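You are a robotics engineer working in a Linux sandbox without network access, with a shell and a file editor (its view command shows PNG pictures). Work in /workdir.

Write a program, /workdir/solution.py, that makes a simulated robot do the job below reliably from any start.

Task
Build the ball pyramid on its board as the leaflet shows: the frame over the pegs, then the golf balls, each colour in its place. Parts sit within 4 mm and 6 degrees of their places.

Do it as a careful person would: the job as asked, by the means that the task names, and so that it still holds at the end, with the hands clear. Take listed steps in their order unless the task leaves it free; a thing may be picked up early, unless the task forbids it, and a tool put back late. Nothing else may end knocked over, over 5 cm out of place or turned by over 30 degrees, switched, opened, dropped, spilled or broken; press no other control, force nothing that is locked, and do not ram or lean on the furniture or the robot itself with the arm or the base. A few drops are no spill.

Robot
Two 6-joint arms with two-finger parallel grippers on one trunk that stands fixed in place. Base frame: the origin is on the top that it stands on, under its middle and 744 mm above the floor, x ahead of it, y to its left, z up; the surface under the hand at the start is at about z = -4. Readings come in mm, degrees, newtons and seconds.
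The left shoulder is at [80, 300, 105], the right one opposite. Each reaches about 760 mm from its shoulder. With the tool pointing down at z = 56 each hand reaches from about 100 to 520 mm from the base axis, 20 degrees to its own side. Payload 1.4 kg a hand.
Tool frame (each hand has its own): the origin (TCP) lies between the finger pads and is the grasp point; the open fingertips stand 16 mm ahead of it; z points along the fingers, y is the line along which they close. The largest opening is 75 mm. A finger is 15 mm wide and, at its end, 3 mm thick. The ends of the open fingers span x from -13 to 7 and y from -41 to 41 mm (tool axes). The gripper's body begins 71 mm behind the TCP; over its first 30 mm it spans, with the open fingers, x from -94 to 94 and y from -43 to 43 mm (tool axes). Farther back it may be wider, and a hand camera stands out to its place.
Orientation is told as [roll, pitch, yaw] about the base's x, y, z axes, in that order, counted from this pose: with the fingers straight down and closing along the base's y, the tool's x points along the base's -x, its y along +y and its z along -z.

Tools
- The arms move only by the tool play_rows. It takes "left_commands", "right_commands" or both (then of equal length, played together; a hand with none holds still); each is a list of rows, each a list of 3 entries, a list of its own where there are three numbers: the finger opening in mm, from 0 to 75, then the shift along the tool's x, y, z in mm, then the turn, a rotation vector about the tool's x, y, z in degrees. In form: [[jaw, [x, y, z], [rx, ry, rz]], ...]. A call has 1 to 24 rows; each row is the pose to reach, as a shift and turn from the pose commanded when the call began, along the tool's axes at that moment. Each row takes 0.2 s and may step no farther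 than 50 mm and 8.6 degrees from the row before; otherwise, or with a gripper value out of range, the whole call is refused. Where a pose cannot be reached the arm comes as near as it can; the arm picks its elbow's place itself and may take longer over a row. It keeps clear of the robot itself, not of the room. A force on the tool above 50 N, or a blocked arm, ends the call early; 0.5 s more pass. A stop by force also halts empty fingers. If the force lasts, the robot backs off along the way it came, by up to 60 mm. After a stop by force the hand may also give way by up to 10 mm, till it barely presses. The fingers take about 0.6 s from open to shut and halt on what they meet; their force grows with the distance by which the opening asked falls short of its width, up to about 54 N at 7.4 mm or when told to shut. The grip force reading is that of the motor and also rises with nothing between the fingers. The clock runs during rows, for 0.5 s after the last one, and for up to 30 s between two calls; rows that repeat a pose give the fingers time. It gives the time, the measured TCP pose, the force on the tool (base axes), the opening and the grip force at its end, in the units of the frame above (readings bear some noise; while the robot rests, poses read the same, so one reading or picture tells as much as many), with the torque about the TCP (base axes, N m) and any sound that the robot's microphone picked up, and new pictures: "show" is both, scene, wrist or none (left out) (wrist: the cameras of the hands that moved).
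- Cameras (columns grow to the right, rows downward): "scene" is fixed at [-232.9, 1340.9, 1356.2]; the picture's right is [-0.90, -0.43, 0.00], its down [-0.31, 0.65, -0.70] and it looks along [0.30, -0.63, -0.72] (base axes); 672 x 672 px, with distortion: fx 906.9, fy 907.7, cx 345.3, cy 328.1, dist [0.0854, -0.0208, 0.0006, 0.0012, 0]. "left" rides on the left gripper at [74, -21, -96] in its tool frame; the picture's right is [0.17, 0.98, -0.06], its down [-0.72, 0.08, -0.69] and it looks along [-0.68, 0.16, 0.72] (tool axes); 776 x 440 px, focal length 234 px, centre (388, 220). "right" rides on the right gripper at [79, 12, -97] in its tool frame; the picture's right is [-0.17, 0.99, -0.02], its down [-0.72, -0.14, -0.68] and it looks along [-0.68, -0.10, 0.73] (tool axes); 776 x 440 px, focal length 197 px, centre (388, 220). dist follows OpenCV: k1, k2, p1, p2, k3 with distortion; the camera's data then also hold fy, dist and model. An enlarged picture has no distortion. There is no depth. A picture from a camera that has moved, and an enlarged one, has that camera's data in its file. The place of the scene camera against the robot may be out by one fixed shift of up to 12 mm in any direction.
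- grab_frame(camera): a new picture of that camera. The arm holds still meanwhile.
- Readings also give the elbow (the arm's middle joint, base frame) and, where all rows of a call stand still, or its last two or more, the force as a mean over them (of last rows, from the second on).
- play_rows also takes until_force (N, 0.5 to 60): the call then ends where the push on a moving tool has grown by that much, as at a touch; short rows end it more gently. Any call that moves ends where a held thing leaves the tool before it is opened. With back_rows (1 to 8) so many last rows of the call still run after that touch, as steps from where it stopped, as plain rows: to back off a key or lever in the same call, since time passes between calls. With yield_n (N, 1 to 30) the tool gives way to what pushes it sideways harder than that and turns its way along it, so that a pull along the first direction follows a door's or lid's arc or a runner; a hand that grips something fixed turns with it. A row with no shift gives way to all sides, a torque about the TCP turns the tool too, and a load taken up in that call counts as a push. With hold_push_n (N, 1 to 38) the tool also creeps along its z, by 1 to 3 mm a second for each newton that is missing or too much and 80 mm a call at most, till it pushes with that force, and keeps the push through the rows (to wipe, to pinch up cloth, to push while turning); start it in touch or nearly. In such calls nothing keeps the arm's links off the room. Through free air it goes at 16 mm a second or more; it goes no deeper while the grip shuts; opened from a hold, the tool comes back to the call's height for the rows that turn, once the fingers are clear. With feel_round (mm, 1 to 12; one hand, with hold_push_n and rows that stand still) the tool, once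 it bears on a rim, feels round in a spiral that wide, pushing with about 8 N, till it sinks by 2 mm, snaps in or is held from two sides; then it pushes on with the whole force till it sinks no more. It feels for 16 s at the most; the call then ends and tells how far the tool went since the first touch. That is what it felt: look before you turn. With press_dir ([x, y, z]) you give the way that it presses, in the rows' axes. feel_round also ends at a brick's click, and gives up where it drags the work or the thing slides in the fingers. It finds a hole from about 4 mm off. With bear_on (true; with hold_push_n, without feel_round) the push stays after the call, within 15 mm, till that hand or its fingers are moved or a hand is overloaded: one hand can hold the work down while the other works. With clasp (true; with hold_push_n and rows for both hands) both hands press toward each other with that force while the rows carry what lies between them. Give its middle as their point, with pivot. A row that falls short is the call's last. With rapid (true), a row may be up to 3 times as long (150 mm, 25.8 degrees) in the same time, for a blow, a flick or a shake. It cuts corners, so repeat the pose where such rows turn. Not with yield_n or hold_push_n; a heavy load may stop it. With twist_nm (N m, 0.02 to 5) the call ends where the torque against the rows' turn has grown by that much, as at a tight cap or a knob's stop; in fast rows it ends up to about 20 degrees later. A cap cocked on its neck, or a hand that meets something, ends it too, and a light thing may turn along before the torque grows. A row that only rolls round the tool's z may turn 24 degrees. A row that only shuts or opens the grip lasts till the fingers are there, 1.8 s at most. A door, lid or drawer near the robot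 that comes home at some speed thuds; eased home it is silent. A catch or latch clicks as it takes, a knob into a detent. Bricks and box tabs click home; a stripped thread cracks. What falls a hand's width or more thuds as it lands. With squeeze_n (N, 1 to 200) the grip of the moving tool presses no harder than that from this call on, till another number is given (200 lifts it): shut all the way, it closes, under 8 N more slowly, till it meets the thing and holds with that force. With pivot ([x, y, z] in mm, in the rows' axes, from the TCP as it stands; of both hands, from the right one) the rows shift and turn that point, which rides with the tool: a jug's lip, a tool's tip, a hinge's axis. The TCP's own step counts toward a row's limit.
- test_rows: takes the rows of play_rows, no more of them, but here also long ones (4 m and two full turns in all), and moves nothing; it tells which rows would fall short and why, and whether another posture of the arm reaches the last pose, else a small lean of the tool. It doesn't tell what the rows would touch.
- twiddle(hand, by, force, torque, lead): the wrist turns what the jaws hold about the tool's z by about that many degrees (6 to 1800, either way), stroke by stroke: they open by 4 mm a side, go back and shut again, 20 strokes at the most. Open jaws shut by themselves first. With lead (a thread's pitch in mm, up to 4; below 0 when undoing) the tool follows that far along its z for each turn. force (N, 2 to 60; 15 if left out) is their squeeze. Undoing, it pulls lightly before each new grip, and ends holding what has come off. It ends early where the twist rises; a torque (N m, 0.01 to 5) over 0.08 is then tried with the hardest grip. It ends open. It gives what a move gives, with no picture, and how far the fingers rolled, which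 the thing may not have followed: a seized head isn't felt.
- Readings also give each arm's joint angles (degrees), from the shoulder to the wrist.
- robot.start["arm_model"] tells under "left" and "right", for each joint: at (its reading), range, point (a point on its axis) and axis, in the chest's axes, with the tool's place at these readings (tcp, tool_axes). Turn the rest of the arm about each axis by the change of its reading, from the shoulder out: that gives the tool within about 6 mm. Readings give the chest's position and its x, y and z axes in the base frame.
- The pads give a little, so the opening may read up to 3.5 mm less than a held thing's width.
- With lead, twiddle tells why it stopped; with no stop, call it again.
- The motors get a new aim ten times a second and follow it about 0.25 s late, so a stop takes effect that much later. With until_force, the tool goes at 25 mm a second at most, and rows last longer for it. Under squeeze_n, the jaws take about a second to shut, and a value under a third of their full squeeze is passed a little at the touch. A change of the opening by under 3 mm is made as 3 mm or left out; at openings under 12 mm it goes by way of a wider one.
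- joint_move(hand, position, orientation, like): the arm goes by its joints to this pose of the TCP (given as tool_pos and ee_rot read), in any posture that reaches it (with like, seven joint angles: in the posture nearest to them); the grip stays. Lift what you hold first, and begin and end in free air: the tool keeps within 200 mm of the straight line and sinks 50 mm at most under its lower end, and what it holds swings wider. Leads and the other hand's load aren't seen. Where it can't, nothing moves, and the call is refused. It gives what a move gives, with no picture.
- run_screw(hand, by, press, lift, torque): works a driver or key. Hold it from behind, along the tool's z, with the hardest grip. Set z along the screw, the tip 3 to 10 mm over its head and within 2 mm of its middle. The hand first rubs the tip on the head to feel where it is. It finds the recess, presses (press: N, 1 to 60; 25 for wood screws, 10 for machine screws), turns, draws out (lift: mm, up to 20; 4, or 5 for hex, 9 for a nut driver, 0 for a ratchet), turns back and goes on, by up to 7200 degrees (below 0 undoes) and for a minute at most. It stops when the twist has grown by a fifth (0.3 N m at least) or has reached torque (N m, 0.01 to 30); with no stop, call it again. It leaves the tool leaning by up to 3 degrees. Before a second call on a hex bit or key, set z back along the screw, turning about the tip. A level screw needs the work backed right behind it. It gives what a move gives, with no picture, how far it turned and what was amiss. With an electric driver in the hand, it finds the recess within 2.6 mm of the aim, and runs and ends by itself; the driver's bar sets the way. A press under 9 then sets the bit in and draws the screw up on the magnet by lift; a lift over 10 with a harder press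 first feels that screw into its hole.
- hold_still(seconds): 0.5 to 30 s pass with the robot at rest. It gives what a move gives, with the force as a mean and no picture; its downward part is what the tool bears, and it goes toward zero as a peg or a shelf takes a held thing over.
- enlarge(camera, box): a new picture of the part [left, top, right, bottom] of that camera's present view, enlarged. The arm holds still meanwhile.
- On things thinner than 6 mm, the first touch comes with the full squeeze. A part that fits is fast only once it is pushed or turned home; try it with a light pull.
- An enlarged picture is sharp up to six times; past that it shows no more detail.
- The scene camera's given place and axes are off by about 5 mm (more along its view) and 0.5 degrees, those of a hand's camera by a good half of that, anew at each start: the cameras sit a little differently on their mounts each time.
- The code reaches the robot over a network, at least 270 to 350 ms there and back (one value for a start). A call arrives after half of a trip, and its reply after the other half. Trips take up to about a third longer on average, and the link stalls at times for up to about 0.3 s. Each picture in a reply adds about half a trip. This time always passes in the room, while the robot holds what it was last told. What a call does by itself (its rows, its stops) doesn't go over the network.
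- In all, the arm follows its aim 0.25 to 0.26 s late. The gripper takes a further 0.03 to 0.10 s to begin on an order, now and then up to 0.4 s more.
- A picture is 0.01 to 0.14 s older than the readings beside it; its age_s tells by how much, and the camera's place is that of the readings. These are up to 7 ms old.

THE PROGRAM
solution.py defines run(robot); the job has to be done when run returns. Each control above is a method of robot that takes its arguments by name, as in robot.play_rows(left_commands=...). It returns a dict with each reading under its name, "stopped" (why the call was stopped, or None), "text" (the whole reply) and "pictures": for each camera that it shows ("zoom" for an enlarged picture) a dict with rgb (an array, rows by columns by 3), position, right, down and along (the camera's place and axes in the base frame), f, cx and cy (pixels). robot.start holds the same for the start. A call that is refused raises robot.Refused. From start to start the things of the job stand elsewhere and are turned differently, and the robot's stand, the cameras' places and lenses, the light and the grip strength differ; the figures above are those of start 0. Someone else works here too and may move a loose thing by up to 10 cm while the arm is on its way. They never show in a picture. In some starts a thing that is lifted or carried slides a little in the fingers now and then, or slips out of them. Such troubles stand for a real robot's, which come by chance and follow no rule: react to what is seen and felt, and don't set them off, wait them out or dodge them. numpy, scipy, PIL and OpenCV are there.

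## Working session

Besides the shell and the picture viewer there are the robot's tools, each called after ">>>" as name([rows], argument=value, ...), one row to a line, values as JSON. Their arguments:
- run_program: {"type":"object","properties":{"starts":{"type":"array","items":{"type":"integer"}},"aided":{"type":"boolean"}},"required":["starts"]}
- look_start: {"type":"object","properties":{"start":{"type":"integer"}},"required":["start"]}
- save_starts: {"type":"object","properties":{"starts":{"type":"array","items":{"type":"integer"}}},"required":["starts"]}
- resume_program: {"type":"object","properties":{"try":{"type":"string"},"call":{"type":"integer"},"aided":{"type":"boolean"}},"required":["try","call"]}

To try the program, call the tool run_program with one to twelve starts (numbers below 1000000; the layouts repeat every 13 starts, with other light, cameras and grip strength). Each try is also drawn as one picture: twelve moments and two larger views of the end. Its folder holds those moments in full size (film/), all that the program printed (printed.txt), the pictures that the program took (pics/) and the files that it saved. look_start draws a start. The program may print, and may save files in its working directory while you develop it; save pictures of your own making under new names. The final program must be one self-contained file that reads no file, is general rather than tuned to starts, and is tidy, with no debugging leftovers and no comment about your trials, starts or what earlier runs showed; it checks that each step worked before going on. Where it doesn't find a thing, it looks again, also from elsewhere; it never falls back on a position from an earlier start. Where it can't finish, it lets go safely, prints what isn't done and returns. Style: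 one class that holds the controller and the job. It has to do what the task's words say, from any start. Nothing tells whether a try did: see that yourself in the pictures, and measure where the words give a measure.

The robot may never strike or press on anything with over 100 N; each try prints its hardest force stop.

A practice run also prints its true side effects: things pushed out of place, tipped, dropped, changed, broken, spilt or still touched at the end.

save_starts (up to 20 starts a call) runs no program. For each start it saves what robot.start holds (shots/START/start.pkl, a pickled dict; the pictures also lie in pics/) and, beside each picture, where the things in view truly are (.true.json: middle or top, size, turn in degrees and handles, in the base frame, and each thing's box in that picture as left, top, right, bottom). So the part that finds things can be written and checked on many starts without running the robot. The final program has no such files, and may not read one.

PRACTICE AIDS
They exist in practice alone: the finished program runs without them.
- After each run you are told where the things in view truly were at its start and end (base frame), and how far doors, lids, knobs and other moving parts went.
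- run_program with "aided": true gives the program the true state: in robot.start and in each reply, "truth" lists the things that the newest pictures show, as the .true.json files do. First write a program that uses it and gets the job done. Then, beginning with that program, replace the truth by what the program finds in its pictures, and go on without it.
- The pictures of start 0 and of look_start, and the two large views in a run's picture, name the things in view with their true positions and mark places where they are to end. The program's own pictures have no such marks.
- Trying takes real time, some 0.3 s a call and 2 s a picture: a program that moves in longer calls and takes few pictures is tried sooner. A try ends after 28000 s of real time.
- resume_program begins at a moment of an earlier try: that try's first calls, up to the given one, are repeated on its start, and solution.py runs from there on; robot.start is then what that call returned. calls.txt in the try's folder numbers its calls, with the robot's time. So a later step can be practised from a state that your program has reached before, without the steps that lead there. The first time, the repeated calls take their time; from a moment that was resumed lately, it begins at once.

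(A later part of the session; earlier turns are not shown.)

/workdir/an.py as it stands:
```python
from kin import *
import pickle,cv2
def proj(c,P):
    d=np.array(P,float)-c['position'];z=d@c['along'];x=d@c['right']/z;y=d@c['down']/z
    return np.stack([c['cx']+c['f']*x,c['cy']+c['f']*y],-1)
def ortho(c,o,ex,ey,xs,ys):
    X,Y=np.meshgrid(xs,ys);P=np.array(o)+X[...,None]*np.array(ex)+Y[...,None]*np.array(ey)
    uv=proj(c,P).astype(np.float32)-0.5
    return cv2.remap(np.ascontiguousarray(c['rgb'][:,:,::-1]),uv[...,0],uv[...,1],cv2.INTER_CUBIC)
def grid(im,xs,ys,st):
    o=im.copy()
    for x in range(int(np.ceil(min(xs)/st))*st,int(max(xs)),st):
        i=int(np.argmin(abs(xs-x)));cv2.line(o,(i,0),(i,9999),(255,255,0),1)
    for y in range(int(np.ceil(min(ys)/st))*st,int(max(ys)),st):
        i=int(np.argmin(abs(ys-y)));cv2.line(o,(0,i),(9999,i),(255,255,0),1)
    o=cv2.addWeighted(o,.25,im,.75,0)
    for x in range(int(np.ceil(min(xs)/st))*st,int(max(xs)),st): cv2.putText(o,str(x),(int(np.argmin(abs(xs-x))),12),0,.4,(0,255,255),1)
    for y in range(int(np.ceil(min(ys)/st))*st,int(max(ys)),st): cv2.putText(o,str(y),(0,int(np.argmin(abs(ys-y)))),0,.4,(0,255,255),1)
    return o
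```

```bash
cd /workdir && cat src/20_pictures.py && cat t_board.py && cat kin.py && cat e3.py
```

```text
# ---------------------------------------------------------------- pictures

def pixels(view, local):
    """Where points given in the camera's frame lie in the picture."""
    return np.clip(view.middle + view.f * local[..., :2] / np.maximum(local[..., 2:], 5), -9e3, 9e3)


def project(view, points):
    return pixels(view, apply(inv(view.pose), points))


def sample(image, at):
    at = np.asarray(at, np.float32)
    values = cv2.remap(image, at.reshape(len(at), -1, 2), None, cv2.INTER_LINEAR)
    return values.reshape(at.shape[:-1] + image.shape[2:])


def make_view(picture, tool, jaw):
    """A hand camera's picture with the gripper masked and its grey used as the white balance."""
    camera = shift(*picture["position"])
    left, _, right = np.linalg.svd(np.c_[picture["right"], picture["down"], picture["along"]])
    camera[:3, :3] = left @ right
    view = Record(f=picture["f"], middle=np.array([picture["cx"], picture["cy"]]) - 0.5,
                  mount=inv(tool) @ camera)
    rgb = cv2.GaussianBlur(np.float32(picture["rgb"]), (0, 0), 0.7)
    gripper = np.zeros(rgb.shape[:2], np.uint8)
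    for hull in gripper_hulls(jaw):
        seen = np.int32(pixels(view, apply(inv(view.mount), hull)))
        cv2.fillConvexPoly(gripper, cv2.convexHull(seen), 1)
    grey = np.median(rgb[cv2.erode(gripper, np.ones((21, 21))) > 0], axis=0) + 1
    view.grey = grey
    view.rgb = rgb * (grey.mean() / grey)
    view.lab = cv2.cvtColor(np.minimum(view.rgb / 255, 1), cv2.COLOR_RGB2Lab)
    view.open = np.pad(1 - np.float32(cv2.dilate(gripper, np.ones((7, 7))))[2:-2, 2:-2], 2)
    return view


def edge_offsets(view, at, normals, reach):
    """Offset of the likeliest edge along each normal in pixels, and how distinct it is (0 to 1)."""
    steps = np.arange(-reach - 1.5, reach + 1.6, 0.5)
    lines = at[:, None] + steps[:, None] * normals[:, None]
    aside = (normals @ [[0, 1], [-1, 0]])[:, None]
    left, mid, right = (sample(view.lab, lines + side * aside) for side in (-1, 0, 1))
    profile = (left + mid + right) / 3
    across = norm(profile[:, 4:] - profile[:, :-4], axis=2)
    before, here, after = across[:, :-2], across[:, 1:-1], across[:, 2:]
    peak = (here >= before) & (here > after) & (here > 1.5 * norm(right - left, axis=2)[:, 3:-3])
    peak &= sample(view.open, lines[:, 3:-3]) > 0.99
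    distinct = peak * here ** 2 / (here ** 2 + 16)
    steps = steps[3:-3]
    best = np.arange(len(at)), (distinct * np.exp(-(steps / reach) ** 2)).argmax(1)
    fine = 0.25 * (after - before)[best] / np.maximum((2 * here - before - after)[best], 1e-3)
    return steps[best[1]] + np.clip(fine, -0.25, 0.25), distinct[best]


def fit_edges(view, edges, pose, spread, reach):
    """Move a pose until its edges (in its own frame) lie on those of the picture.

    spread is how far each part of the pose may be off, reach the search width in pixels.
    The result's support is the share of the edges that the picture bears out.
    """
    points, directions = edges[:, :3], edges[:, 3:]
    prior = np.diag(np.asarray(spread, float) ** -2)
    moved = np.eye(4)
    for width in np.r_[np.geomspace(reach, 2.5, 9), 2.5, 2]:
        seen = inv(view.pose) @ pose @ moved
        local = apply(seen, points)
        at = pixels(view, local)
        normals = unit(pixels(view, apply(seen, points + directions)) - at) @ [[0, 1], [-1, 0]]
        offsets, distinct = edge_offsets(view, at, normals, width)
        depth = np.maximum(local[:, 2:], 5)
        pull = np.c_[normals, -(normals * local[:, :2] / depth).sum(1)] * view.f / depth
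        pull = pull @ seen[:3, :3]
        jacobian = np.c_[np.radians(np.cross(points, pull)), pull]
        step, drift = np.zeros(6), prior @ twist(moved)
        for slack in (width, width / 2, width / 4):
            weights = distinct / (1 + ((offsets - jacobian @ step) / slack) ** 2) * 2 / width
            information = jacobian.T @ (weights[:, None] * jacobian) + prior
            step = np.linalg.solve(information, jacobian.T @ (weights * offsets) - drift)
        moved = moved @ untwist(step)
    borne = (abs(offsets - jacobian @ step) < 1.2) & (distinct > 0.25)
    return Record(pose=pose @ moved, support=borne.mean(), doubt=inv(information))


def from_above(view, image, z):
    """The picture laid onto the grid at this height."""
    return sample(image, project(view, np.dstack([GRID, np.full(GRID.shape[:2], z)])))


def edge_field(lab, valid):
    """Edge strength and doubled edge angle as a vector, so that light or dark doesn't matter."""
    gx, gy = (cv2.Sobel(lab, cv2.CV_32F, *axis) / 4 for axis in ((1, 0), (0, 1)))
    xx, yy, xy = (gx * gx).sum(2), (gy * gy).sum(2), (gx * gy).sum(2)
    weight = cv2.erode(valid, np.ones((3, 3))) / (xx + yy + 40)
    return cv2.GaussianBlur(np.dstack([(yy - xx) * weight, -2 * xy * weight]), (0, 0), 0.7)


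def best_matches(field, patterns, count):
    """The best places of patterns on a field over the grid, as (score, pose).

    A pattern is a pose, points round it in the plane, and the field's values wanted there.
    """
    left, top, wide, high = cv2.boundingRect(np.uint8(field.any(axis=2)))
    if not wide:
        return []
    margin = 8 + int(max(abs(points).max() for _, points, _ in patterns) / CELL)
    field = np.pad(field[top:top + high, left:left + wide], ((margin,) * 2, (margin,) * 2, (0, 0)))
    planes = cv2.split(np.float32(field))
    found = []
    for pose, points, values in patterns:
        score = np.zeros((high, wide), np.float32)
        for (x, y), wanted in zip(np.int32(np.rint(points / CELL)) + margin, values):
            for plane, weight in zip(planes, wanted):
                if weight:
                    cv2.scaleAdd(plane[y:y + high, x:x + wide], weight, score, score)
        for _ in range(3):
            _, best, _, (x, y) = cv2.minMaxLoc(score)
            found.append((best, shift(*GRID[top + y, left + x], 0) @ pose))
            cv2.circle(score, (x, y), 8, -1.0, -1)
    kept = []
    for score, pose in sorted(found, key=lambda match: -match[0]):
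        if len(kept) < count and all(norm(twist(inv(other) @ pose)) > 15 for _, other in kept):
            kept.append((score, pose))
    return kept


exec(open('src/10_head.py').read()+open('src/20_pictures.py').read())
import pickle,time,sys,json
SC=[0.999,0.98,0.954,0.961,1.077,1.029,0.949,1.045,1.007,0.989,0.94,0.931,0.984]
def tool_of(r,h):
    T=shift(*r[h+'_tool_pos']);T[:3,:3]=Rotation.from_euler('xyz',r[h+'_ee_rot'],degrees=True).as_matrix();return T@TOOL_DOWN
def solids(kind,pose,s): return [solid(pose@shift(*np.multiply(m,s)),np.multiply(h,s),r*s) for m,h,r in shape(kind)]
def vis(eye,pts,sol):
    st=np.geomspace(1.5,150,20);rays=pts[:,None]+unit(eye-pts)[:,None]*st[:,None]
    return (distance(rays,sol)>-0.1).all(1)
def load(i):
    V=[]
    for h,r,c in pickle.load(open(f'runs/008_start{i}/log.pkl','rb'))[:8]:
        T=tool_of(r,h);v=make_view(c,T,r[h+'_width']);v.pose=T@v.mount;v.hand=h;v.q=inverse(h,T);v.truth=r['truth'];V.append(v)
    return V
if __name__=='__main__':
  for i in range(1,13):
    V=load(i);tb=V[0].truth[0];t0=time.time();o=''
    for v in (V[0],V[1],V[4],V[5]):
        eye=v.pose[:3,3];z=16
        valid=np.float32((from_above(v,v.open,z)>.99)&(norm(GRID-eye[:2],axis=2)<480))
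        F=edge_field(from_above(v,v.lab,z),valid)
        pats=[]
        for s in(.94,1,1.06):
          for yaw in range(0,360,5):
            P=shift(0,0,z)@turn(0,0,yaw);E=outline('board',P,s,eye);E=E[E[:,2]>z-1][::3]
            pats.append((P,E[:,:2],np.c_[E[:,3]**2-E[:,4]**2,2*E[:,3]*E[:,4]]/len(E)))
        R=[]
        for sc,P in best_matches(F,pats,5):
            for reach in(8,4):
                E=outline('board',P,1,eye);E=E[vis(eye,E[:,:3],solids('board',P,1))&(sample(v.open,project(v,E[:,:3]))>.99)]
                f=fit_edges(v,np.c_[apply(inv(P),E[:,:3]),E[:,3:]@P[:3,:3]],P,[5,5,5,30,30,30],reach);P=f.pose
            R.append((f.support,sc,(twist(P)[2]-tb['yaw']+180)%360-180,norm(P[:2,3]-tb['centre'][:2]),len(E)))
        R.sort(reverse=True)
        o+='| %.2f %.2f %4.0f %3.0f %d (%.2f)'%(*R[0],max([r[0] for r in R if abs(r[2])>20 or r[3]>70]+[0]))
    print(i,o,'%.1fs'%(time.time()-t0))
import numpy as np
from scipy.spatial.transform import Rotation as Rot
DOWN=np.diag([-1.,1.,-1.])
def rv(v): return Rot.from_rotvec(v,degrees=True).as_matrix()
def vr(R): return Rot.from_matrix(R).as_rotvec(degrees=True)
def rpy(a): return Rot.from_euler('xyz',a,degrees=True).as_matrix()@DOWN
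def to_rpy(R): return Rot.from_matrix(R@DOWN).as_euler('xyz',degrees=True)
def fk_model(m,q):
    p=np.array(m['tcp'],float);R=np.array(m['tool_axes']).T
    for j in range(6,-1,-1):
        a=np.array(m['axis'][j]);
        if not a.any(): continue
        Q=rv(a/np.linalg.norm(a)*(q[j]-m['at'][j]));o=np.array(m['point'][j])
        p=o+Q@(p-o);R=Q@R
    return p+[0,0,105],R
class Arm:
    def __init__(s,robot,h):
        s.r=robot;s.h=h;s.last=robot.start
        s.cp,s.cR=s.pose()
        s.jaw=75
    def pose(s): return np.array(s.last[s.h+'_tool_pos']),rpy(s.last[s.h+'_ee_rot'])
    def jm(s,p,R):
        s.last=s.r.joint_move(hand=s.h,position=list(map(float,p)),orientation=list(map(float,to_rpy(R))))
        s.cp=np.array(p,float);s.cR=R
        return s.last
    def go(s,p,R=None,step=40,astep=8,hold=0,**kw):
        R=s.cR if R is None else R;p=np.array(p,float)
        while True:
            d=s.cR.T@(p-s.cp);w=vr(s.cR.T@R)
            n=max(1,int(np.ceil(max(np.linalg.norm(d)/step,np.linalg.norm(w)/astep))))
            m=min(n,24-hold)
            rows=[[s.jaw,(d*i/n).tolist(),(w*i/n).tolist()] for i in range(1,m+1)]
            rows+=[rows[-1]]*hold
            s.last=s.r.play_rows(**{s.h+'_commands':rows},**(kw if m==n else {}))
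            s.cp=s.cp+s.cR@d*m/n;s.cR=s.cR@rv(w*m/n)
            if m==n or s.last['stopped']: return s.last
    def rep(s,tag=''):
        p,R=s.pose()
        print(tag,'t',s.last['time'],'cmd',s.cp.round(1),'err',(p-s.cp).round(1),'rot',vr(R@s.cR.T).round(2),'F',s.last[s.h+'_force'],'q',s.last[s.h+'_joint angles'],s.last['stopped'] or '')
LO=np.array([-148,-88,2,-88,2,-118.]);HI=np.array([173,118,175,88,178,118.])
def Rz(a): c,s=np.cos(np.radians(a)),np.sin(np.radians(a)); return np.array([[c,-s,0],[s,c,0],[0,0,1]])
def Ry(a): c,s=np.cos(np.radians(a)),np.sin(np.radians(a)); return np.array([[c,0,s],[0,1,0],[-s,0,c]])
def Rx(a): c,s=np.cos(np.radians(a)),np.sin(np.radians(a)); return np.array([[1,0,0],[0,c,-s],[0,s,c]])
L1,L2,E0,L3,L4,OFF=264.0,252.25,13.76,74.0,166.3,44.0
def canon(h,q):
    sg=-1 if h=='left' else 1
    return np.array([sg*q[0],q[1],q[3],q[4],-sg*(q[5]-90),-sg*q[6]])
def fk(h,q):
    b=np.array([60,300 if h=='left' else -300,105.])
    R=Rz(q[0]);p=b+R@[20,0,0]
    R=R@Ry(q[1]);p=p+R@[0,0,L1]
    R=R@Ry(q[2]);p=p+R@Ry(-E0)@[0,0,L2]
    R=R@Ry(q[3]);p=p+R@[0,0,L3]
    R=R@Rx(-q[4])@Rz(-q[5])
    return p+R@[OFF,0,L4],R
def ik(h,p,R):
    b=np.array([60,300 if h=='left' else -300,105.])
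    w=np.array(p)-R@[OFF,0,L4]-b
    q0=np.degrees(np.arctan2(w[1],w[0]))
    M=Rz(-q0)@R
    a=np.degrees(np.arctan2(M[0,2],M[2,2]))%360
    q4=np.degrees(np.arcsin(M[1,2]))
    N=Rx(q4)@Ry(-a)@M
    q5=-np.degrees(np.arctan2(N[1,0],N[0,0]))
    u=np.hypot(w[0],w[1])-20-L3*np.sin(np.radians(a));v=w[2]-L3*np.cos(np.radians(a))
    c=(u*u+v*v-L1*L1-L2*L2)/(2*L1*L2)
    if abs(c)>1: return None
    e=np.arccos(c);q1=np.degrees(np.arctan2(u,v)-np.arctan2(L2*np.sin(e),L1+L2*c))
    q2=np.degrees(e)+E0
    return np.array([q0,q1,q2,a-q1-q2,q4,q5])
CLO=np.array([-148,-88,2,-88,-88,-118.]);CHI=np.array([148,118,175,88,88,118.])
def ok(q,m=2): return q is not None and (q>CLO+m).all() and (q<CHI-m).all()
def goq(s,q1,hold=0,**kw):
    q0=ik(s.h,s.cp,s.cR)
    poses=[];lp,lR=s.cp,s.cR;prev=None
    for t in np.linspace(0,1,400):
        p,R=fk(s.h,q0+(np.array(q1)-q0)*t)
        if np.linalg.norm(p-lp)>45 or np.linalg.norm(vr(lR.T@R))>8: poses.append(prev);lp,lR=prev
        prev=(p,R)
    poses+=[prev]*(1+hold)
    while poses:
        ch,poses=poses[:24],poses[24:]
        rows=[[s.jaw,(s.cR.T@(p-s.cp)).tolist(),vr(s.cR.T@R).tolist()] for p,R in ch]
        s.last=s.r.play_rows(**{s.h+'_commands':rows},**({} if poses else kw))
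        s.cp,s.cR=ch[-1]
    return s.last
Arm.goq=goq
Arm.jm=lambda s,p,R,**kw: s.goq(ik(s.h,p,R),**kw)
import pickle
def run(robot):
    log=[]
    A=[Arm(robot,'left'),Arm(robot,'right')]
    for a,sg in zip(A,(1,-1)):
        a.jaw=4
        for az in (-50,-88,-12,26):
            r=a.goq([sg*az,-12,90,85,sg*25,-sg*112],hold=1,show='wrist')
            if 'short' in r['text']: print(r['text'])
            log.append((a.h,{k:v for k,v in r.items() if k!='pictures'},r['pictures'][a.h]))
    r=robot.enlarge(camera='scene',box=[0,0,672,672]);log.append(('scene',None,r['pictures']['zoom']))
    pickle.dump(log,open('log.pkl','wb'))
```

```bash
cd /workdir && cat cal0.py && cat tab.py && python3 tab.py
```

```text
from an import *
from scipy.optimize import least_squares
D=pickle.load(open('v/cal.pkl','rb'))
h='right'
print('mount',[ (d[2].T@(d[3]-d[1])).round(2) for d in D[:4]])
def tau(q):
    a1=np.radians(q[1]);a2=np.radians(q[1]+q[2]-E0);a3=np.radians(q[1]+q[2]+q[3])
    t3=0.9*(0.11*np.sin(a3)-0.015*np.cos(a3));t2=t3+1.6*.252*np.sin(a2);t1=t2+2.8*.264*np.sin(a1)
    return np.array([0,t1,t2,t3,0.05*np.sin(np.radians(q[4])),0])
def fk2(q,l):
    b=np.array([60,-300,105.])
    R=Rz(q[0]);p=b+R@[20+l[0],l[1],0]
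    R=R@Ry(q[1]);p=p+R@[0,0,L1+l[2]]
    R=R@Ry(q[2]);p=p+R@Ry(-E0)@[0,0,L2+l[3]]
    R=R@Ry(q[3]);p=p+R@[l[5],0,L3+l[4]]
    R=R@Rx(-q[4])@Rz(-q[5])
    return p+R@[OFF,0,L4],R
names=dict(dq=range(0,6),ct=range(6,9),cr=range(9,12),w=range(12,16),s=[16],sag=range(18,22),l=range(23,29),bl=range(29,35))
def res(x):
    o=[];pq=None
    for q,p,R,pc,Rc,pt,Rt,n,e in D:
        q=ik(h,p,R);sg=np.zeros(6) if pq is None else np.sign(q-pq);pq=q
        P,Q=fk2(q+x[:6]+x[17:23]*tau(q)+x[29:35]*sg,x[23:29])
        c=P+Q@(R.T@(pc-p)+x[6:9]);C=Q@rv(x[9:12])@R.T@Rc
        B=np.array([305,-269,17.5]);W=Rz(x[15])
        ct=B+x[12:15]+W@(pt-B)*(1+x[16]/100);Ct=W@Rt
        k=Rc.T@(p-pc)
        o.append(np.r_[c+C@k-ct-Ct@k,vr(C@Ct.T)*3])
    return np.array(o)
for use in(['dq','ct','cr'],['dq','ct','cr','w'],['dq','ct','cr','w','s'],['dq','ct','cr','w','sag'],['dq','ct','cr','w','sag','l'],['dq','ct','cr','w','sag','bl'],['dq','ct','cr','w','sag','l','bl']):
    ix=sum([list(names[u]) for u in use],[])
    def f(y):
        x=np.zeros(35);x[ix]=y;return np.r_[res(x).ravel(),y*.05,x[12:16]*.5,x[9:12]]
    r=least_squares(f,np.zeros(len(ix)));x=np.zeros(35);x[ix]=r.x
    print(res(x).std(0).round(2),{u:x[list(names[u])].round(2).tolist() for u in use})
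import json,glob,pickle
for i in range(20):
    T={}
    for f in glob.glob(f'shots/{i}/pics/*.true.json'):
        for t in json.load(open(f))['things']:
            T[(t['name'],tuple(t['centre']))]=t
    s=pickle.load(open(f'shots/{i}/start.pkl','rb'))
    p=s['pictures']
    print('==',i,'scene',p['scene']['position'],p['scene']['f'],p['scene']['rgb'].shape,'L',p['left']['f'],p['left']['rgb'].shape,'R',p['right']['f'],p['right']['rgb'].shape, 'dist' in p['left'], s['left_tool_pos'],s['right_tool_pos'])
    for k,t in sorted(T.items()):
        if 'ball' not in k[0]: print('  ',k,t['size'],t['yaw'],t['tilt'],t['foot_top_z'], {a:b for a,b in t.items() if a not in('name','centre','size','yaw','tilt','foot_top_z','box')} or '')
    if i<13: print('   ',[(k[0][0],)+tuple(int(x) for x in k[1]) for k in sorted(T) if 'ball' in k[0]])
== 0 scene [-232.9 1340.9 1356.2] 906.9 (672, 672, 3) L 233.7 (440, 776, 3) R 196.6 (440, 776, 3) False [396.2, 296.2, 116.4] [396.1, -296.1, 121.7]
   ('dark rail', (311.0, -52.0, 4.0)) [186.0, 20.0, 16.0] 170.0 0 [-4.0, 11.0] 
   ('dark rail', (469.0, 142.0, 4.0)) [186.0, 20.0, 16.0] -84.0 0 [-4.0, 11.0] 
   ('light rail', (292.0, 371.0, 4.0)) [200.0, 20.0, 16.0] 160.0 0 [-4.0, 12.0] 
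   ('light rail', (345.0, 0.0, 4.0)) [200.0, 20.0, 16.0] 1.0 0 [-4.0, 12.0] 
   ('pyramid board', (297.0, 189.0, 16.0)) [209.0, 215.0, 41.0] 169.0 0 [-4.0, 36.0] 
    [('o', 227, 660, 17), ('o', 494, 323, 17), ('o', 520, -112, 17), ('o', 566, 547, 17), ('w', 179, -296, 17), ('w', 250, -288, 17), ('w', 260, -199, 22), ('w', 268, -125, 22), ('w', 368, 518, 22), ('y', 133, -62, 17), ('y', 500, 639, 17)]
== 1 scene [-464.5  953.2 1383.9] 906.9 (672, 672, 3) L 190.9 (440, 776, 3) R 215.2 (440, 776, 3) False [396.3, 296.5, 119.3] [396.5, -296.5, 124.4]
   ('dark rail', (109.0, -126.0, 4.0)) [182.0, 20.0, 16.0] -88.0 0 [-4.0, 12.0] 
   ('dark rail', (286.0, 88.0, 4.0)) [182.0, 20.0, 16.0] 6.0 0 [-4.0, 12.0] 
   ('light rail', (285.0, 37.0, 4.0)) [196.0, 20.0, 16.0] 179.0 0 [-4.0, 12.0] 
   ('light rail', (452.0, -319.0, 4.0)) [196.0, 20.0, 16.0] 173.0 0 [-4.0, 12.0] 
   ('pyramid board', (345.0, -126.0, 16.0)) [205.0, 211.0, 40.0] -85.0 0 [-4.0, 36.0] 
    [('o', 264, 328, 17), ('o', 378, 178, 22), ('o', 398, 390, 17), ('o', 514, -232, 17), ('w', 103, 15, 17), ('w', 113, -443, 17), ('w', 269, -610, 17), ('w', 487, -559, 17), ('w', 633, -381, 17), ('y', 71, 161, 17), ('y', 322, -280, 17)]
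== 2 scene [-191.6  708.   954. ] 547.7 (672, 672, 3) L 213.6 (440, 776, 3) R 216.3 (440, 776, 3) False [394.4, 297.0, 117.2] [396.8, -296.9, 121.7]
   ('dark rail', (284.0, 441.0, 0.0)) [177.0, 19.0, 15.0] -4.0 0 [-7.0, 8.0] 
   ('dark rail', (348.0, 336.0, 0.0)) [177.0, 19.0, 15.0] -9.0 0 [-7.0, 8.0] 
   ('light rail', (192.0, 49.0, 0.0)) [191.0, 19.0, 15.0] -3.0 0 [-7.0, 8.0] 
   ('light rail', (301.0, -13.0, 0.0)) [191.0, 19.0, 15.0] -4.0 0 [-7.0, 8.0] 
   ('pyramid board', (298.0, 186.0, 12.0)) [200.0, 205.0, 39.0] -94.0 0 [-7.0, 32.0] 
    [('o', 179, 376, 13), ('o', 332, 696, 13), ('o', 420, -265, 13), ('o', 473, 338, 13), ('w', 26, 153, 13), ('w', 134, -38, 13), ('w', 246, -262, 13), ('w', 325, -143, 18), ('w', 555, 582, 13), ('y', 151, 491, 13), ('y', 518, -105, 13)]
== 3 scene [ -71.4  420.7 1428. ] 717.0 (672, 672, 3) L 206.2 (440, 776, 3) R 198.5 (440, 776, 3) False [397.8, 296.4, 104.2] [392.1, -296.6, 123.6]
   ('dark rail', (342.0, 13.0, 1.0)) [179.0, 19.0, 15.0] -19.0 0 [-7.0, 8.0] 
   ('dark rail', (426.0, 447.0, 1.0)) [179.0, 19.0, 15.0] -12.0 0 [-7.0, 8.0] 
   ('light rail', (232.0, 106.0, 1.0)) [192.0, 19.0, 15.0] -9.0 0 [-7.0, 8.0] 
   ('light rail', (390.0, 398.0, 1.0)) [192.0, 19.0, 15.0] -23.0 0 [-7.0, 8.0] 
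   ('pyramid board', (280.0, 253.0, 13.0)) [201.0, 207.0, 39.0] -97.0 0 [-7.0, 32.0] 
    [('o', 60, 79, 14), ('o', 276, 726, 14), ('o', 355, 695, 14), ('o', 555, 651, 14), ('w', 367, -254, 14), ('w', 433, 147, 14), ('w', 465, 46, 14), ('w', 519, -100, 14), ('w', 653, 490, 14), ('y', 283, -269, 14), ('y', 520, 376, 14)]
== 4 scene [-269.1  316.9  764.9] 627.1 (672, 672, 3) L 201.5 (440, 776, 3) R 223.0 (440, 776, 3) False [396.3, 296.4, 116.6] [189.5, -628.0, 121.0]
   ('dark rail', (300.0, -109.0, 5.0)) [200.0, 22.0, 17.0] -9.0 0 [-4.0, 13.0] 
   ('dark rail', (337.0, -428.0, 5.0)) [200.0, 22.0, 17.0] 10.0 0 [-4.0, 13.0] 
   ('light rail', (356.0, -498.0, 5.0)) [215.0, 22.0, 17.0] -6.0 0 [-4.0, 13.0] 
   ('light rail', (408.0, -55.0, 5.0)) [215.0, 22.0, 17.0] -174.0 0 [-4.0, 13.0] 
   ('pyramid board', (294.0, -269.0, 18.0)) [226.0, 232.0, 44.0] -90.0 0 [-4.0, 40.0] 
    [('o', 71, -142, 19), ('o', 486, -153, 19), ('o', 559, 82, 19), ('o', 600, -579, 19), ('w', 119, -632, 19), ('w', 145, 104, 19), ('w', 477, -362, 19), ('w', 500, -498, 19), ('w', 542, -684, 19), ('y', 44, -573, 19), ('y', 213, 187, 19)]
== 5 scene [ -73.2 -277.5  994.4] 732.8 (672, 672, 3) L 202.8 (440, 776, 3) R 228.3 (440, 776, 3) False [187.9, 627.8, 116.0] [397.7, -296.2, 121.4]
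   ('dark rail', (306.0, 450.0, 4.0)) [191.0, 21.0, 16.0] -14.0 0 [-4.0, 12.0] 
   ('dark rail', (330.0, 495.0, 4.0)) [191.0, 21.0, 16.0] -11.0 0 [-4.0, 12.0] 
   ('light rail', (253.0, 47.0, 4.0)) [206.0, 21.0, 17.0] -5.0 0 [-4.0, 13.0] 
   ('light rail', (300.0, 106.0, 4.0)) [206.0, 21.0, 17.0] -25.0 0 [-4.0, 13.0] 
   ('pyramid board', (257.0, 302.0, 17.0)) [215.0, 222.0, 42.0] -101.0 0 [-4.0, 38.0] 
    [('o', 322, 735, 18), ('o', 453, 712, 18), ('o', 454, 283, 18), ('o', 529, 517, 18), ('w', 90, 499, 18), ('w', 95, 16, 18), ('w', 245, -177, 18), ('w', 395, -173, 18), ('w', 508, -65, 18), ('y', 50, -95, 18), ('y', 242, 587, 23)]
== 6 scene [-268.5  338.4  794.2] 576.2 (672, 672, 3) L 217.2 (440, 776, 3) R 225.3 (440, 776, 3) False [396.0, 296.5, 119.0] [159.7, -541.3, 124.1]
   ('dark rail', (335.0, -116.0, 2.0)) [176.0, 19.0, 15.0] 3.0 0 [-6.0, 9.0] 
   ('dark rail', (353.0, -26.0, 2.0)) [176.0, 19.0, 15.0] 7.0 0 [-6.0, 9.0] 
   ('light rail', (293.0, -495.0, 2.0)) [190.0, 19.0, 15.0] 11.0 0 [-6.0, 9.0] 
   ('light rail', (428.0, -412.0, 2.0)) [190.0, 19.0, 15.0] 15.0 0 [-6.0, 9.0] 
   ('pyramid board', (303.0, -251.0, 13.0)) [199.0, 204.0, 39.0] -177.0 0 [-6.0, 33.0] 
    [('o', 106, 179, 14), ('o', 109, -156, 14), ('o', 529, -473, 14), ('o', 555, 123, 14), ('w', 155, -421, 14), ('w', 290, -568, 19), ('w', 347, -554, 19), ('w', 495, -187, 14), ('w', 567, -627, 14), ('y', 156, -698, 14), ('y', 162, -24, 14)]
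== 7 scene [-168.4 1015.2 1196.7] 742.2 (672, 672, 3) L 196.1 (440, 776, 3) R 215.0 (440, 776, 3) False [397.9, 296.2, 104.7] [398.2, -296.6, 121.3]
   ('dark rail', (285.0, 445.0, 3.0)) [194.0, 21.0, 17.0] -3.0 0 [-5.0, 12.0] 
   ('dark rail', (343.0, 383.0, 3.0)) [194.0, 21.0, 17.0] -13.0 0 [-5.0, 12.0] 
   ('light rail', (260.0, 11.0, 3.0)) [209.0, 21.0, 17.0] -4.0 0 [-5.0, 12.0] 
   ('light rail', (270.0, 82.0, 3.0)) [209.0, 21.0, 17.0] -3.0 0 [-5.0, 12.0] 
   ('pyramid board', (255.0, 229.0, 16.0)) [219.0, 225.0, 43.0] -88.0 0 [-5.0, 38.0] 
    [('o', 116, 429, 17), ('o', 207, 678, 17), ('o', 380, 697, 17), ('o', 468, 13, 17), ('w', 99, 3, 17), ('w', 116, 651, 17), ('w', 246, -90, 22), ('w', 323, -300, 17), ('w', 555, -56, 17), ('y', 65, -105, 17), ('y', 573, 572, 17)]
== 8 scene [-73.  363.5 882.5] 583.9 (672, 672, 3) L 228.5 (440, 776, 3) R 224.0 (440, 776, 3) False [397.5, 296.5, 116.4] [189.0, -627.6, 121.3]
   ('dark rail', (129.0, 135.0, -2.0)) [187.0, 20.0, 16.0] 75.0 0 [-10.0, 6.0] 
   ('dark rail', (295.0, -101.0, -2.0)) [187.0, 20.0, 16.0] -16.0 0 [-10.0, 6.0] 
   ('light rail', (184.0, -430.0, -2.0)) [201.0, 20.0, 16.0] 171.0 0 [-10.0, 6.0] 
   ('light rail', (314.0, -489.0, -2.0)) [201.0, 20.0, 16.0] -4.0 0 [-10.0, 6.0] 
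   ('pyramid board', (282.0, -275.0, 11.0)) [211.0, 217.0, 41.0] -99.0 0 [-10.0, 31.0] 
    [('o', 43, -105, 12), ('o', 306, -37, 12), ('o', 411, 162, 12), ('o', 448, -320, 12), ('w', 137, -508, 12), ('w', 292, -741, 12), ('w', 313, 174, 12), ('w', 321, -569, 17), ('w', 518, -671, 12), ('y', 35, -505, 12), ('y', 477, -83, 12)]
== 9 scene [-199.5 -955.5 1148. ] 916.0 (672, 672, 3) L 232.2 (440, 776, 3) R 225.6 (440, 776, 3) False [395.2, 296.0, 118.3] [397.2, -296.4, 122.9]
   ('dark rail', (227.0, -2.0, 4.0)) [184.0, 20.0, 16.0] -9.0 0 [-4.0, 12.0] 
   ('dark rail', (233.0, -56.0, 4.0)) [184.0, 20.0, 16.0] -6.0 0 [-4.0, 12.0] 
   ('light rail', (248.0, -373.0, 4.0)) [198.0, 20.0, 16.0] 4.0 0 [-4.0, 12.0] 
   ('light rail', (290.0, -417.0, 4.0)) [198.0, 20.0, 16.0] 2.0 0 [-4.0, 12.0] 
   ('pyramid board', (236.0, -200.0, 17.0)) [207.0, 213.0, 41.0] -88.0 0 [-4.0, 37.0] 
    [('o', 68, 138, 17), ('o', 241, 298, 17), ('o', 339, -649, 17), ('o', 528, 142, 17), ('w', -1, -185, 17), ('w', 100, -533, 17), ('w', 425, -266, 17), ('w', 431, -399, 17), ('w', 549, -447, 17), ('y', 209, -669, 17), ('y', 391, -4, 17)]
== 10 scene [-299.   989.7 1588.8] 934.4 (672, 672, 3) L 196.5 (440, 776, 3) R 216.8 (440, 776, 3) False [395.7, 296.8, 113.7] [398.2, -296.3, 121.0]
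   ('dark rail', (281.0, 402.0, 5.0)) [175.0, 19.0, 15.0] -10.0 0 [-2.0, 13.0] 
   ('dark rail', (326.0, 44.0, 5.0)) [175.0, 19.0, 15.0] -23.0 0 [-2.0, 13.0] 
   ('light rail', (273.0, 357.0, 5.0)) [188.0, 19.0, 15.0] -8.0 0 [-2.0, 13.0] 
   ('light rail', (313.0, -35.0, 5.0)) [188.0, 19.0, 15.0] -11.0 0 [-2.0, 13.0] 
   ('pyramid board', (275.0, 206.0, 17.0)) [197.0, 202.0, 38.0] -83.0 0 [-2.0, 36.0] 
    [('o', 296, -246, 18), ('o', 330, 653, 18), ('o', 470, 384, 18), ('o', 511, 655, 18), ('w', 92, -11, 18), ('w', 485, 265, 18), ('w', 494, -263, 18), ('w', 527, -68, 18), ('w', 543, -133, 18), ('y', 39, -126, 18), ('y', 165, 451, 18)]
== 11 scene [-264.7  346.   855.8] 609.2 (672, 672, 3) L 192.1 (440, 776, 3) R 198.2 (440, 776, 3) False [396.0, 296.4, 116.6] [397.9, -296.4, 121.2]
   ('dark rail', (323.0, -21.0, 4.0)) [173.0, 19.0, 15.0] 7.0 0 [-4.0, 11.0] 
   ('dark rail', (327.0, -95.0, 4.0)) [173.0, 19.0, 15.0] 12.0 0 [-4.0, 11.0] 
   ('light rail', (361.0, -463.0, 4.0)) [186.0, 19.0, 15.0] 7.0 0 [-4.0, 11.0] 
   ('light rail', (367.0, -419.0, 4.0)) [186.0, 19.0, 15.0] 9.0 0 [-4.0, 11.0] 
   ('pyramid board', (342.0, -273.0, 16.0)) [195.0, 201.0, 38.0] -90.0 0 [-4.0, 35.0] 
    [('o', 254, 252, 16), ('o', 266, 186, 16), ('o', 501, -16, 16), ('o', 528, -349, 16), ('w', 98, -447, 16), ('w', 178, -89, 16), ('w', 329, -613, 21), ('w', 512, -241, 16), ('y', 397, 207, 16), ('y', 609, 56, 16), ('y', 654, -633, 16)]
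== 12 scene [-28.7 737.5 991.7] 522.2 (672, 672, 3) L 194.7 (440, 776, 3) R 194.3 (440, 776, 3) False [396.9, 296.6, 118.8] [397.0, -297.0, 123.5]
   ('dark rail', (241.0, 449.0, 2.0)) [183.0, 20.0, 16.0] -5.0 0 [-6.0, 9.0] 
   ('dark rail', (283.0, 485.0, 2.0)) [183.0, 20.0, 16.0] -7.0 0 [-6.0, 9.0] 
   ('light rail', (228.0, 100.0, 2.0)) [197.0, 20.0, 16.0] 175.0 0 [-6.0, 10.0] 
   ('light rail', (249.0, 30.0, 2.0)) [197.0, 20.0, 16.0] 7.0 0 [-6.0, 10.0] 
   ('pyramid board', (263.0, 290.0, 14.0)) [206.0, 212.0, 40.0] -82.0 0 [-6.0, 34.0] 
    [('o', 27, 705, 15), ('o', 94, 429, 15), ('o', 464, 74, 15), ('o', 556, 573, 15), ('w', 146, -123, 15), ('w', 317, -34, 20), ('w', 436, 440, 15), ('w', 441, 158, 15), ('w', 476, -195, 15), ('y', 314, -222, 15), ('y', 468, 530, 15)]
== 13 scene [-117.9  726.6  887.6] 524.2 (672, 672, 3) L 202.5 (440, 776, 3) R 209.8 (440, 776, 3) False [396.1, 296.4, 116.4] [396.3, -296.2, 121.7]
   ('dark rail', (311.0, -52.0, 4.0)) [186.0, 20.0, 16.0] 170.0 0 [-4.0, 11.0] 
   ('dark rail', (469.0, 142.0, 4.0)) [186.0, 20.0, 16.0] -84.0 0 [-4.0, 11.0] 
   ('light rail', (292.0, 371.0, 4.0)) [200.0, 20.0, 16.0] 160.0 0 [-4.0, 12.0] 
   ('light rail', (345.0, 0.0, 4.0)) [200.0, 20.0, 16.0] 1.0 0 [-4.0, 12.0] 
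   ('pyramid board', (297.0, 189.0, 16.0)) [209.0, 215.0, 41.0] 169.0 0 [-4.0, 36.0] 
== 14 scene [-343.   776.7 1581.5] 897.9 (672, 672, 3) L 185.3 (440, 776, 3) R 206.4 (440, 776, 3) False [396.4, 296.3, 119.1] [396.9, -296.5, 124.4]
   ('dark rail', (109.0, -126.0, 4.0)) [182.0, 20.0, 16.0] -88.0 0 [-4.0, 12.0] 
   ('dark rail', (286.0, 88.0, 4.0)) [182.0, 20.0, 16.0] 6.0 0 [-4.0, 12.0] 
   ('light rail', (285.0, 37.0, 4.0)) [196.0, 20.0, 16.0] 179.0 0 [-4.0, 12.0] 
   ('light rail', (452.0, -319.0, 4.0)) [196.0, 20.0, 16.0] 173.0 0 [-4.0, 12.0] 
   ('pyramid board', (345.0, -126.0, 16.0)) [205.0, 211.0, 40.0] -85.0 0 [-4.0, 36.0] 
== 15 scene [-664.3 -816.5 1280.3] 897.9 (672, 672, 3) L 201.4 (440, 776, 3) R 188.1 (440, 776, 3) False [394.8, 297.0, 117.3] [396.6, -296.7, 121.4]
   ('dark rail', (284.0, 441.0, 0.0)) [177.0, 19.0, 15.0] -4.0 0 [-7.0, 8.0] 
   ('dark rail', (348.0, 336.0, 0.0)) [177.0, 19.0, 15.0] -9.0 0 [-7.0, 8.0] 
   ('light rail', (192.0, 49.0, 0.0)) [191.0, 19.0, 15.0] -3.0 0 [-7.0, 8.0] 
   ('light rail', (301.0, -13.0, 0.0)) [191.0, 19.0, 15.0] -4.0 0 [-7.0, 8.0] 
   ('pyramid board', (298.0, 186.0, 12.0)) [200.0, 205.0, 39.0] -94.0 0 [-7.0, 32.0] 
== 16 scene [-251.8 1488.3 1197.1] 916.0 (672, 672, 3) L 231.2 (440, 776, 3) R 199.0 (440, 776, 3) False [397.5, 296.1, 104.2] [392.3, -296.4, 123.6]
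   ('dark rail', (342.0, 13.0, 1.0)) [179.0, 19.0, 15.0] -19.0 0 [-7.0, 8.0] 
   ('dark rail', (426.0, 447.0, 1.0)) [179.0, 19.0, 15.0] -12.0 0 [-7.0, 8.0] 
   ('light rail', (232.0, 106.0, 1.0)) [192.0, 19.0, 15.0] -9.0 0 [-7.0, 8.0] 
   ('light rail', (390.0, 398.0, 1.0)) [192.0, 19.0, 15.0] -23.0 0 [-7.0, 8.0] 
   ('pyramid board', (280.0, 253.0, 13.0)) [201.0, 207.0, 39.0] -97.0 0 [-7.0, 32.0] 
== 17 scene [ -67.6 -492.  1455.6] 723.0 (672, 672, 3) L 213.5 (440, 776, 3) R 191.4 (440, 776, 3) False [396.3, 296.4, 116.5] [189.1, -627.9, 120.9]
   ('dark rail', (300.0, -109.0, 5.0)) [200.0, 22.0, 17.0] -9.0 0 [-4.0, 13.0] 
   ('dark rail', (337.0, -428.0, 5.0)) [200.0, 22.0, 17.0] 10.0 0 [-4.0, 13.0] 
   ('light rail', (356.0, -498.0, 5.0)) [215.0, 22.0, 17.0] -6.0 0 [-4.0, 13.0] 
   ('light rail', (408.0, -55.0, 5.0)) [215.0, 22.0, 17.0] -174.0 0 [-4.0, 13.0] 
   ('pyramid board', (294.0, -269.0, 18.0)) [226.0, 232.0, 44.0] -90.0 0 [-4.0, 40.0] 
== 18 scene [-315.5 -460.2  664.1] 637.4 (672, 672, 3) L 191.5 (440, 776, 3) R 223.1 (440, 776, 3) False [187.8, 627.5, 116.0] [398.0, -296.5, 121.5]
   ('dark rail', (306.0, 450.0, 4.0)) [191.0, 21.0, 16.0] -14.0 0 [-4.0, 12.0] 
   ('dark rail', (330.0, 495.0, 4.0)) [191.0, 21.0, 16.0] -11.0 0 [-4.0, 12.0] 
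   ('light rail', (253.0, 47.0, 4.0)) [206.0, 21.0, 17.0] -5.0 0 [-4.0, 13.0] 
   ('light rail', (300.0, 106.0, 4.0)) [206.0, 21.0, 17.0] -25.0 0 [-4.0, 13.0] 
   ('pyramid board', (257.0, 302.0, 17.0)) [215.0, 222.0, 42.0] -101.0 0 [-4.0, 38.0] 
== 19 scene [-142.1  292.5  917.6] 613.1 (672, 672, 3) L 206.1 (440, 776, 3) R 194.3 (440, 776, 3) False [396.3, 296.8, 119.4] [159.8, -541.5, 124.2]
   ('dark rail', (335.0, -116.0, 2.0)) [176.0, 19.0, 15.0] 3.0 0 [-6.0, 9.0] 
   ('dark rail', (353.0, -26.0, 2.0)) [176.0, 19.0, 15.0] 7.0 0 [-6.0, 9.0] 
   ('light rail', (293.0, -495.0, 2.0)) [190.0, 19.0, 15.0] 11.0 0 [-6.0, 9.0] 
   ('light rail', (428.0, -412.0, 2.0)) [190.0, 19.0, 15.0] 15.0 0 [-6.0, 9.0] 
   ('pyramid board', (303.0, -251.0, 13.0)) [199.0, 204.0, 39.0] -177.0 0 [-6.0, 33.0] 
```

View /workdir/start0/pics/000_scene.png

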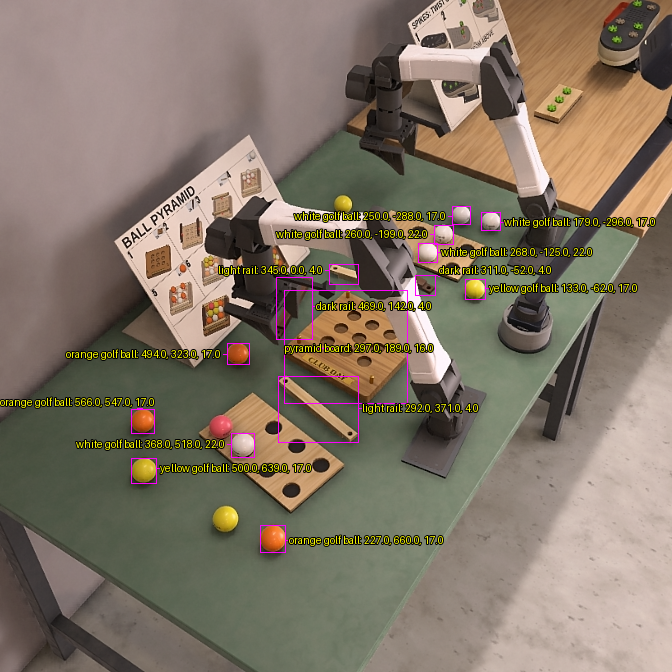

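```bash
cd /workdir && ls runs runs/008_start3 runs/008_start3/pics v | head -120 && cat mon.py && cat an.py
```

```text
runs:
002_start4
003_start4
004_start4
005_start4
006_start4
007_start0
008_start1
008_start10
008_start11
008_start12
008_start2
008_start3
008_start4
008_start5
008_start6
008_start7
008_start8
008_start9

runs/008_start3:
calls.txt
film
film.png
log.pkl
pics
printed.txt
solution.py

runs/008_start3/pics:
000_left.json
000_left.png
000_right.json
000_right.png
000_scene.json
000_scene.png
001_left.json
001_left.png
003_left.json
003_left.png
004_left.json
004_left.png
006_left.json
006_left.png
007_right.json
007_right.png
009_right.json
009_right.png
010_right.json
010_right.png
012_right.json
012_right.png
013_zoom.json
013_zoom.png

v:
a.png
b.png
c.png
cal.pkl
m0.png
m1.png
m2.png
m3.png
import sys,cv2,numpy as np
# mon.py out cols width files...
out,cols,w=sys.argv[1],int(sys.argv[2]),int(sys.argv[3])
ims=[]
for f in sys.argv[4:]:
    im=cv2.imread(f); im=cv2.resize(im,(w,int(im.shape[0]*w/im.shape[1])),interpolation=cv2.INTER_AREA)
    cv2.putText(im,f.split('/')[-1][:-4],(4,14),0,0.5,(0,255,255),1); ims.append(im)
rows=[]
for i in range(0,len(ims),cols):
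    r=ims[i:i+cols];h=max(x.shape[0] for x in r)
    r=[np.pad(x,((0,h-x.shape[0]),(0,0),(0,0))) for x in r]
    r+=[np.zeros_like(r[0])]*(cols-len(r)); rows.append(np.hstack(r))
cv2.imwrite(out,np.vstack(rows))
from kin import *
import pickle,cv2
def proj(c,P):
    d=np.array(P,float)-c['position'];z=d@c['along'];x=d@c['right']/z;y=d@c['down']/z
    return np.stack([c['cx']+c['f']*x,c['cy']+c['f']*y],-1)
def ortho(c,o,ex,ey,xs,ys):
    X,Y=np.meshgrid(xs,ys);P=np.array(o)+X[...,None]*np.array(ex)+Y[...,None]*np.array(ey)
    uv=proj(c,P).astype(np.float32)-0.5
    return cv2.remap(np.ascontiguousarray(c['rgb'][:,:,::-1]),uv[...,0],uv[...,1],cv2.INTER_CUBIC)
def grid(im,xs,ys,st):
    o=im.copy()
    for x in range(int(np.ceil(min(xs)/st))*st,int(max(xs)),st):
        i=int(np.argmin(abs(xs-x)));cv2.line(o,(i,0),(i,9999),(255,255,0),1)
    for y in range(int(np.ceil(min(ys)/st))*st,int(max(ys)),st):
        i=int(np.argmin(abs(ys-y)));cv2.line(o,(0,i),(9999,i),(255,255,0),1)
    o=cv2.addWeighted(o,.25,im,.75,0)
    for x in range(int(np.ceil(min(xs)/st))*st,int(max(xs)),st): cv2.putText(o,str(x),(int(np.argmin(abs(xs-x))),12),0,.4,(0,255,255),1)
    for y in range(int(np.ceil(min(ys)/st))*st,int(max(ys)),st): cv2.putText(o,str(y),(0,int(np.argmin(abs(ys-y)))),0,.4,(0,255,255),1)
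    return o
```

```bash
cd /workdir && python3 mon.py v/a.png 2 776 runs/008_start3/pics/00[1346]_left.png runs/008_start3/pics/0{07,09,10,12}_right.png
```

```text
(no output)
```

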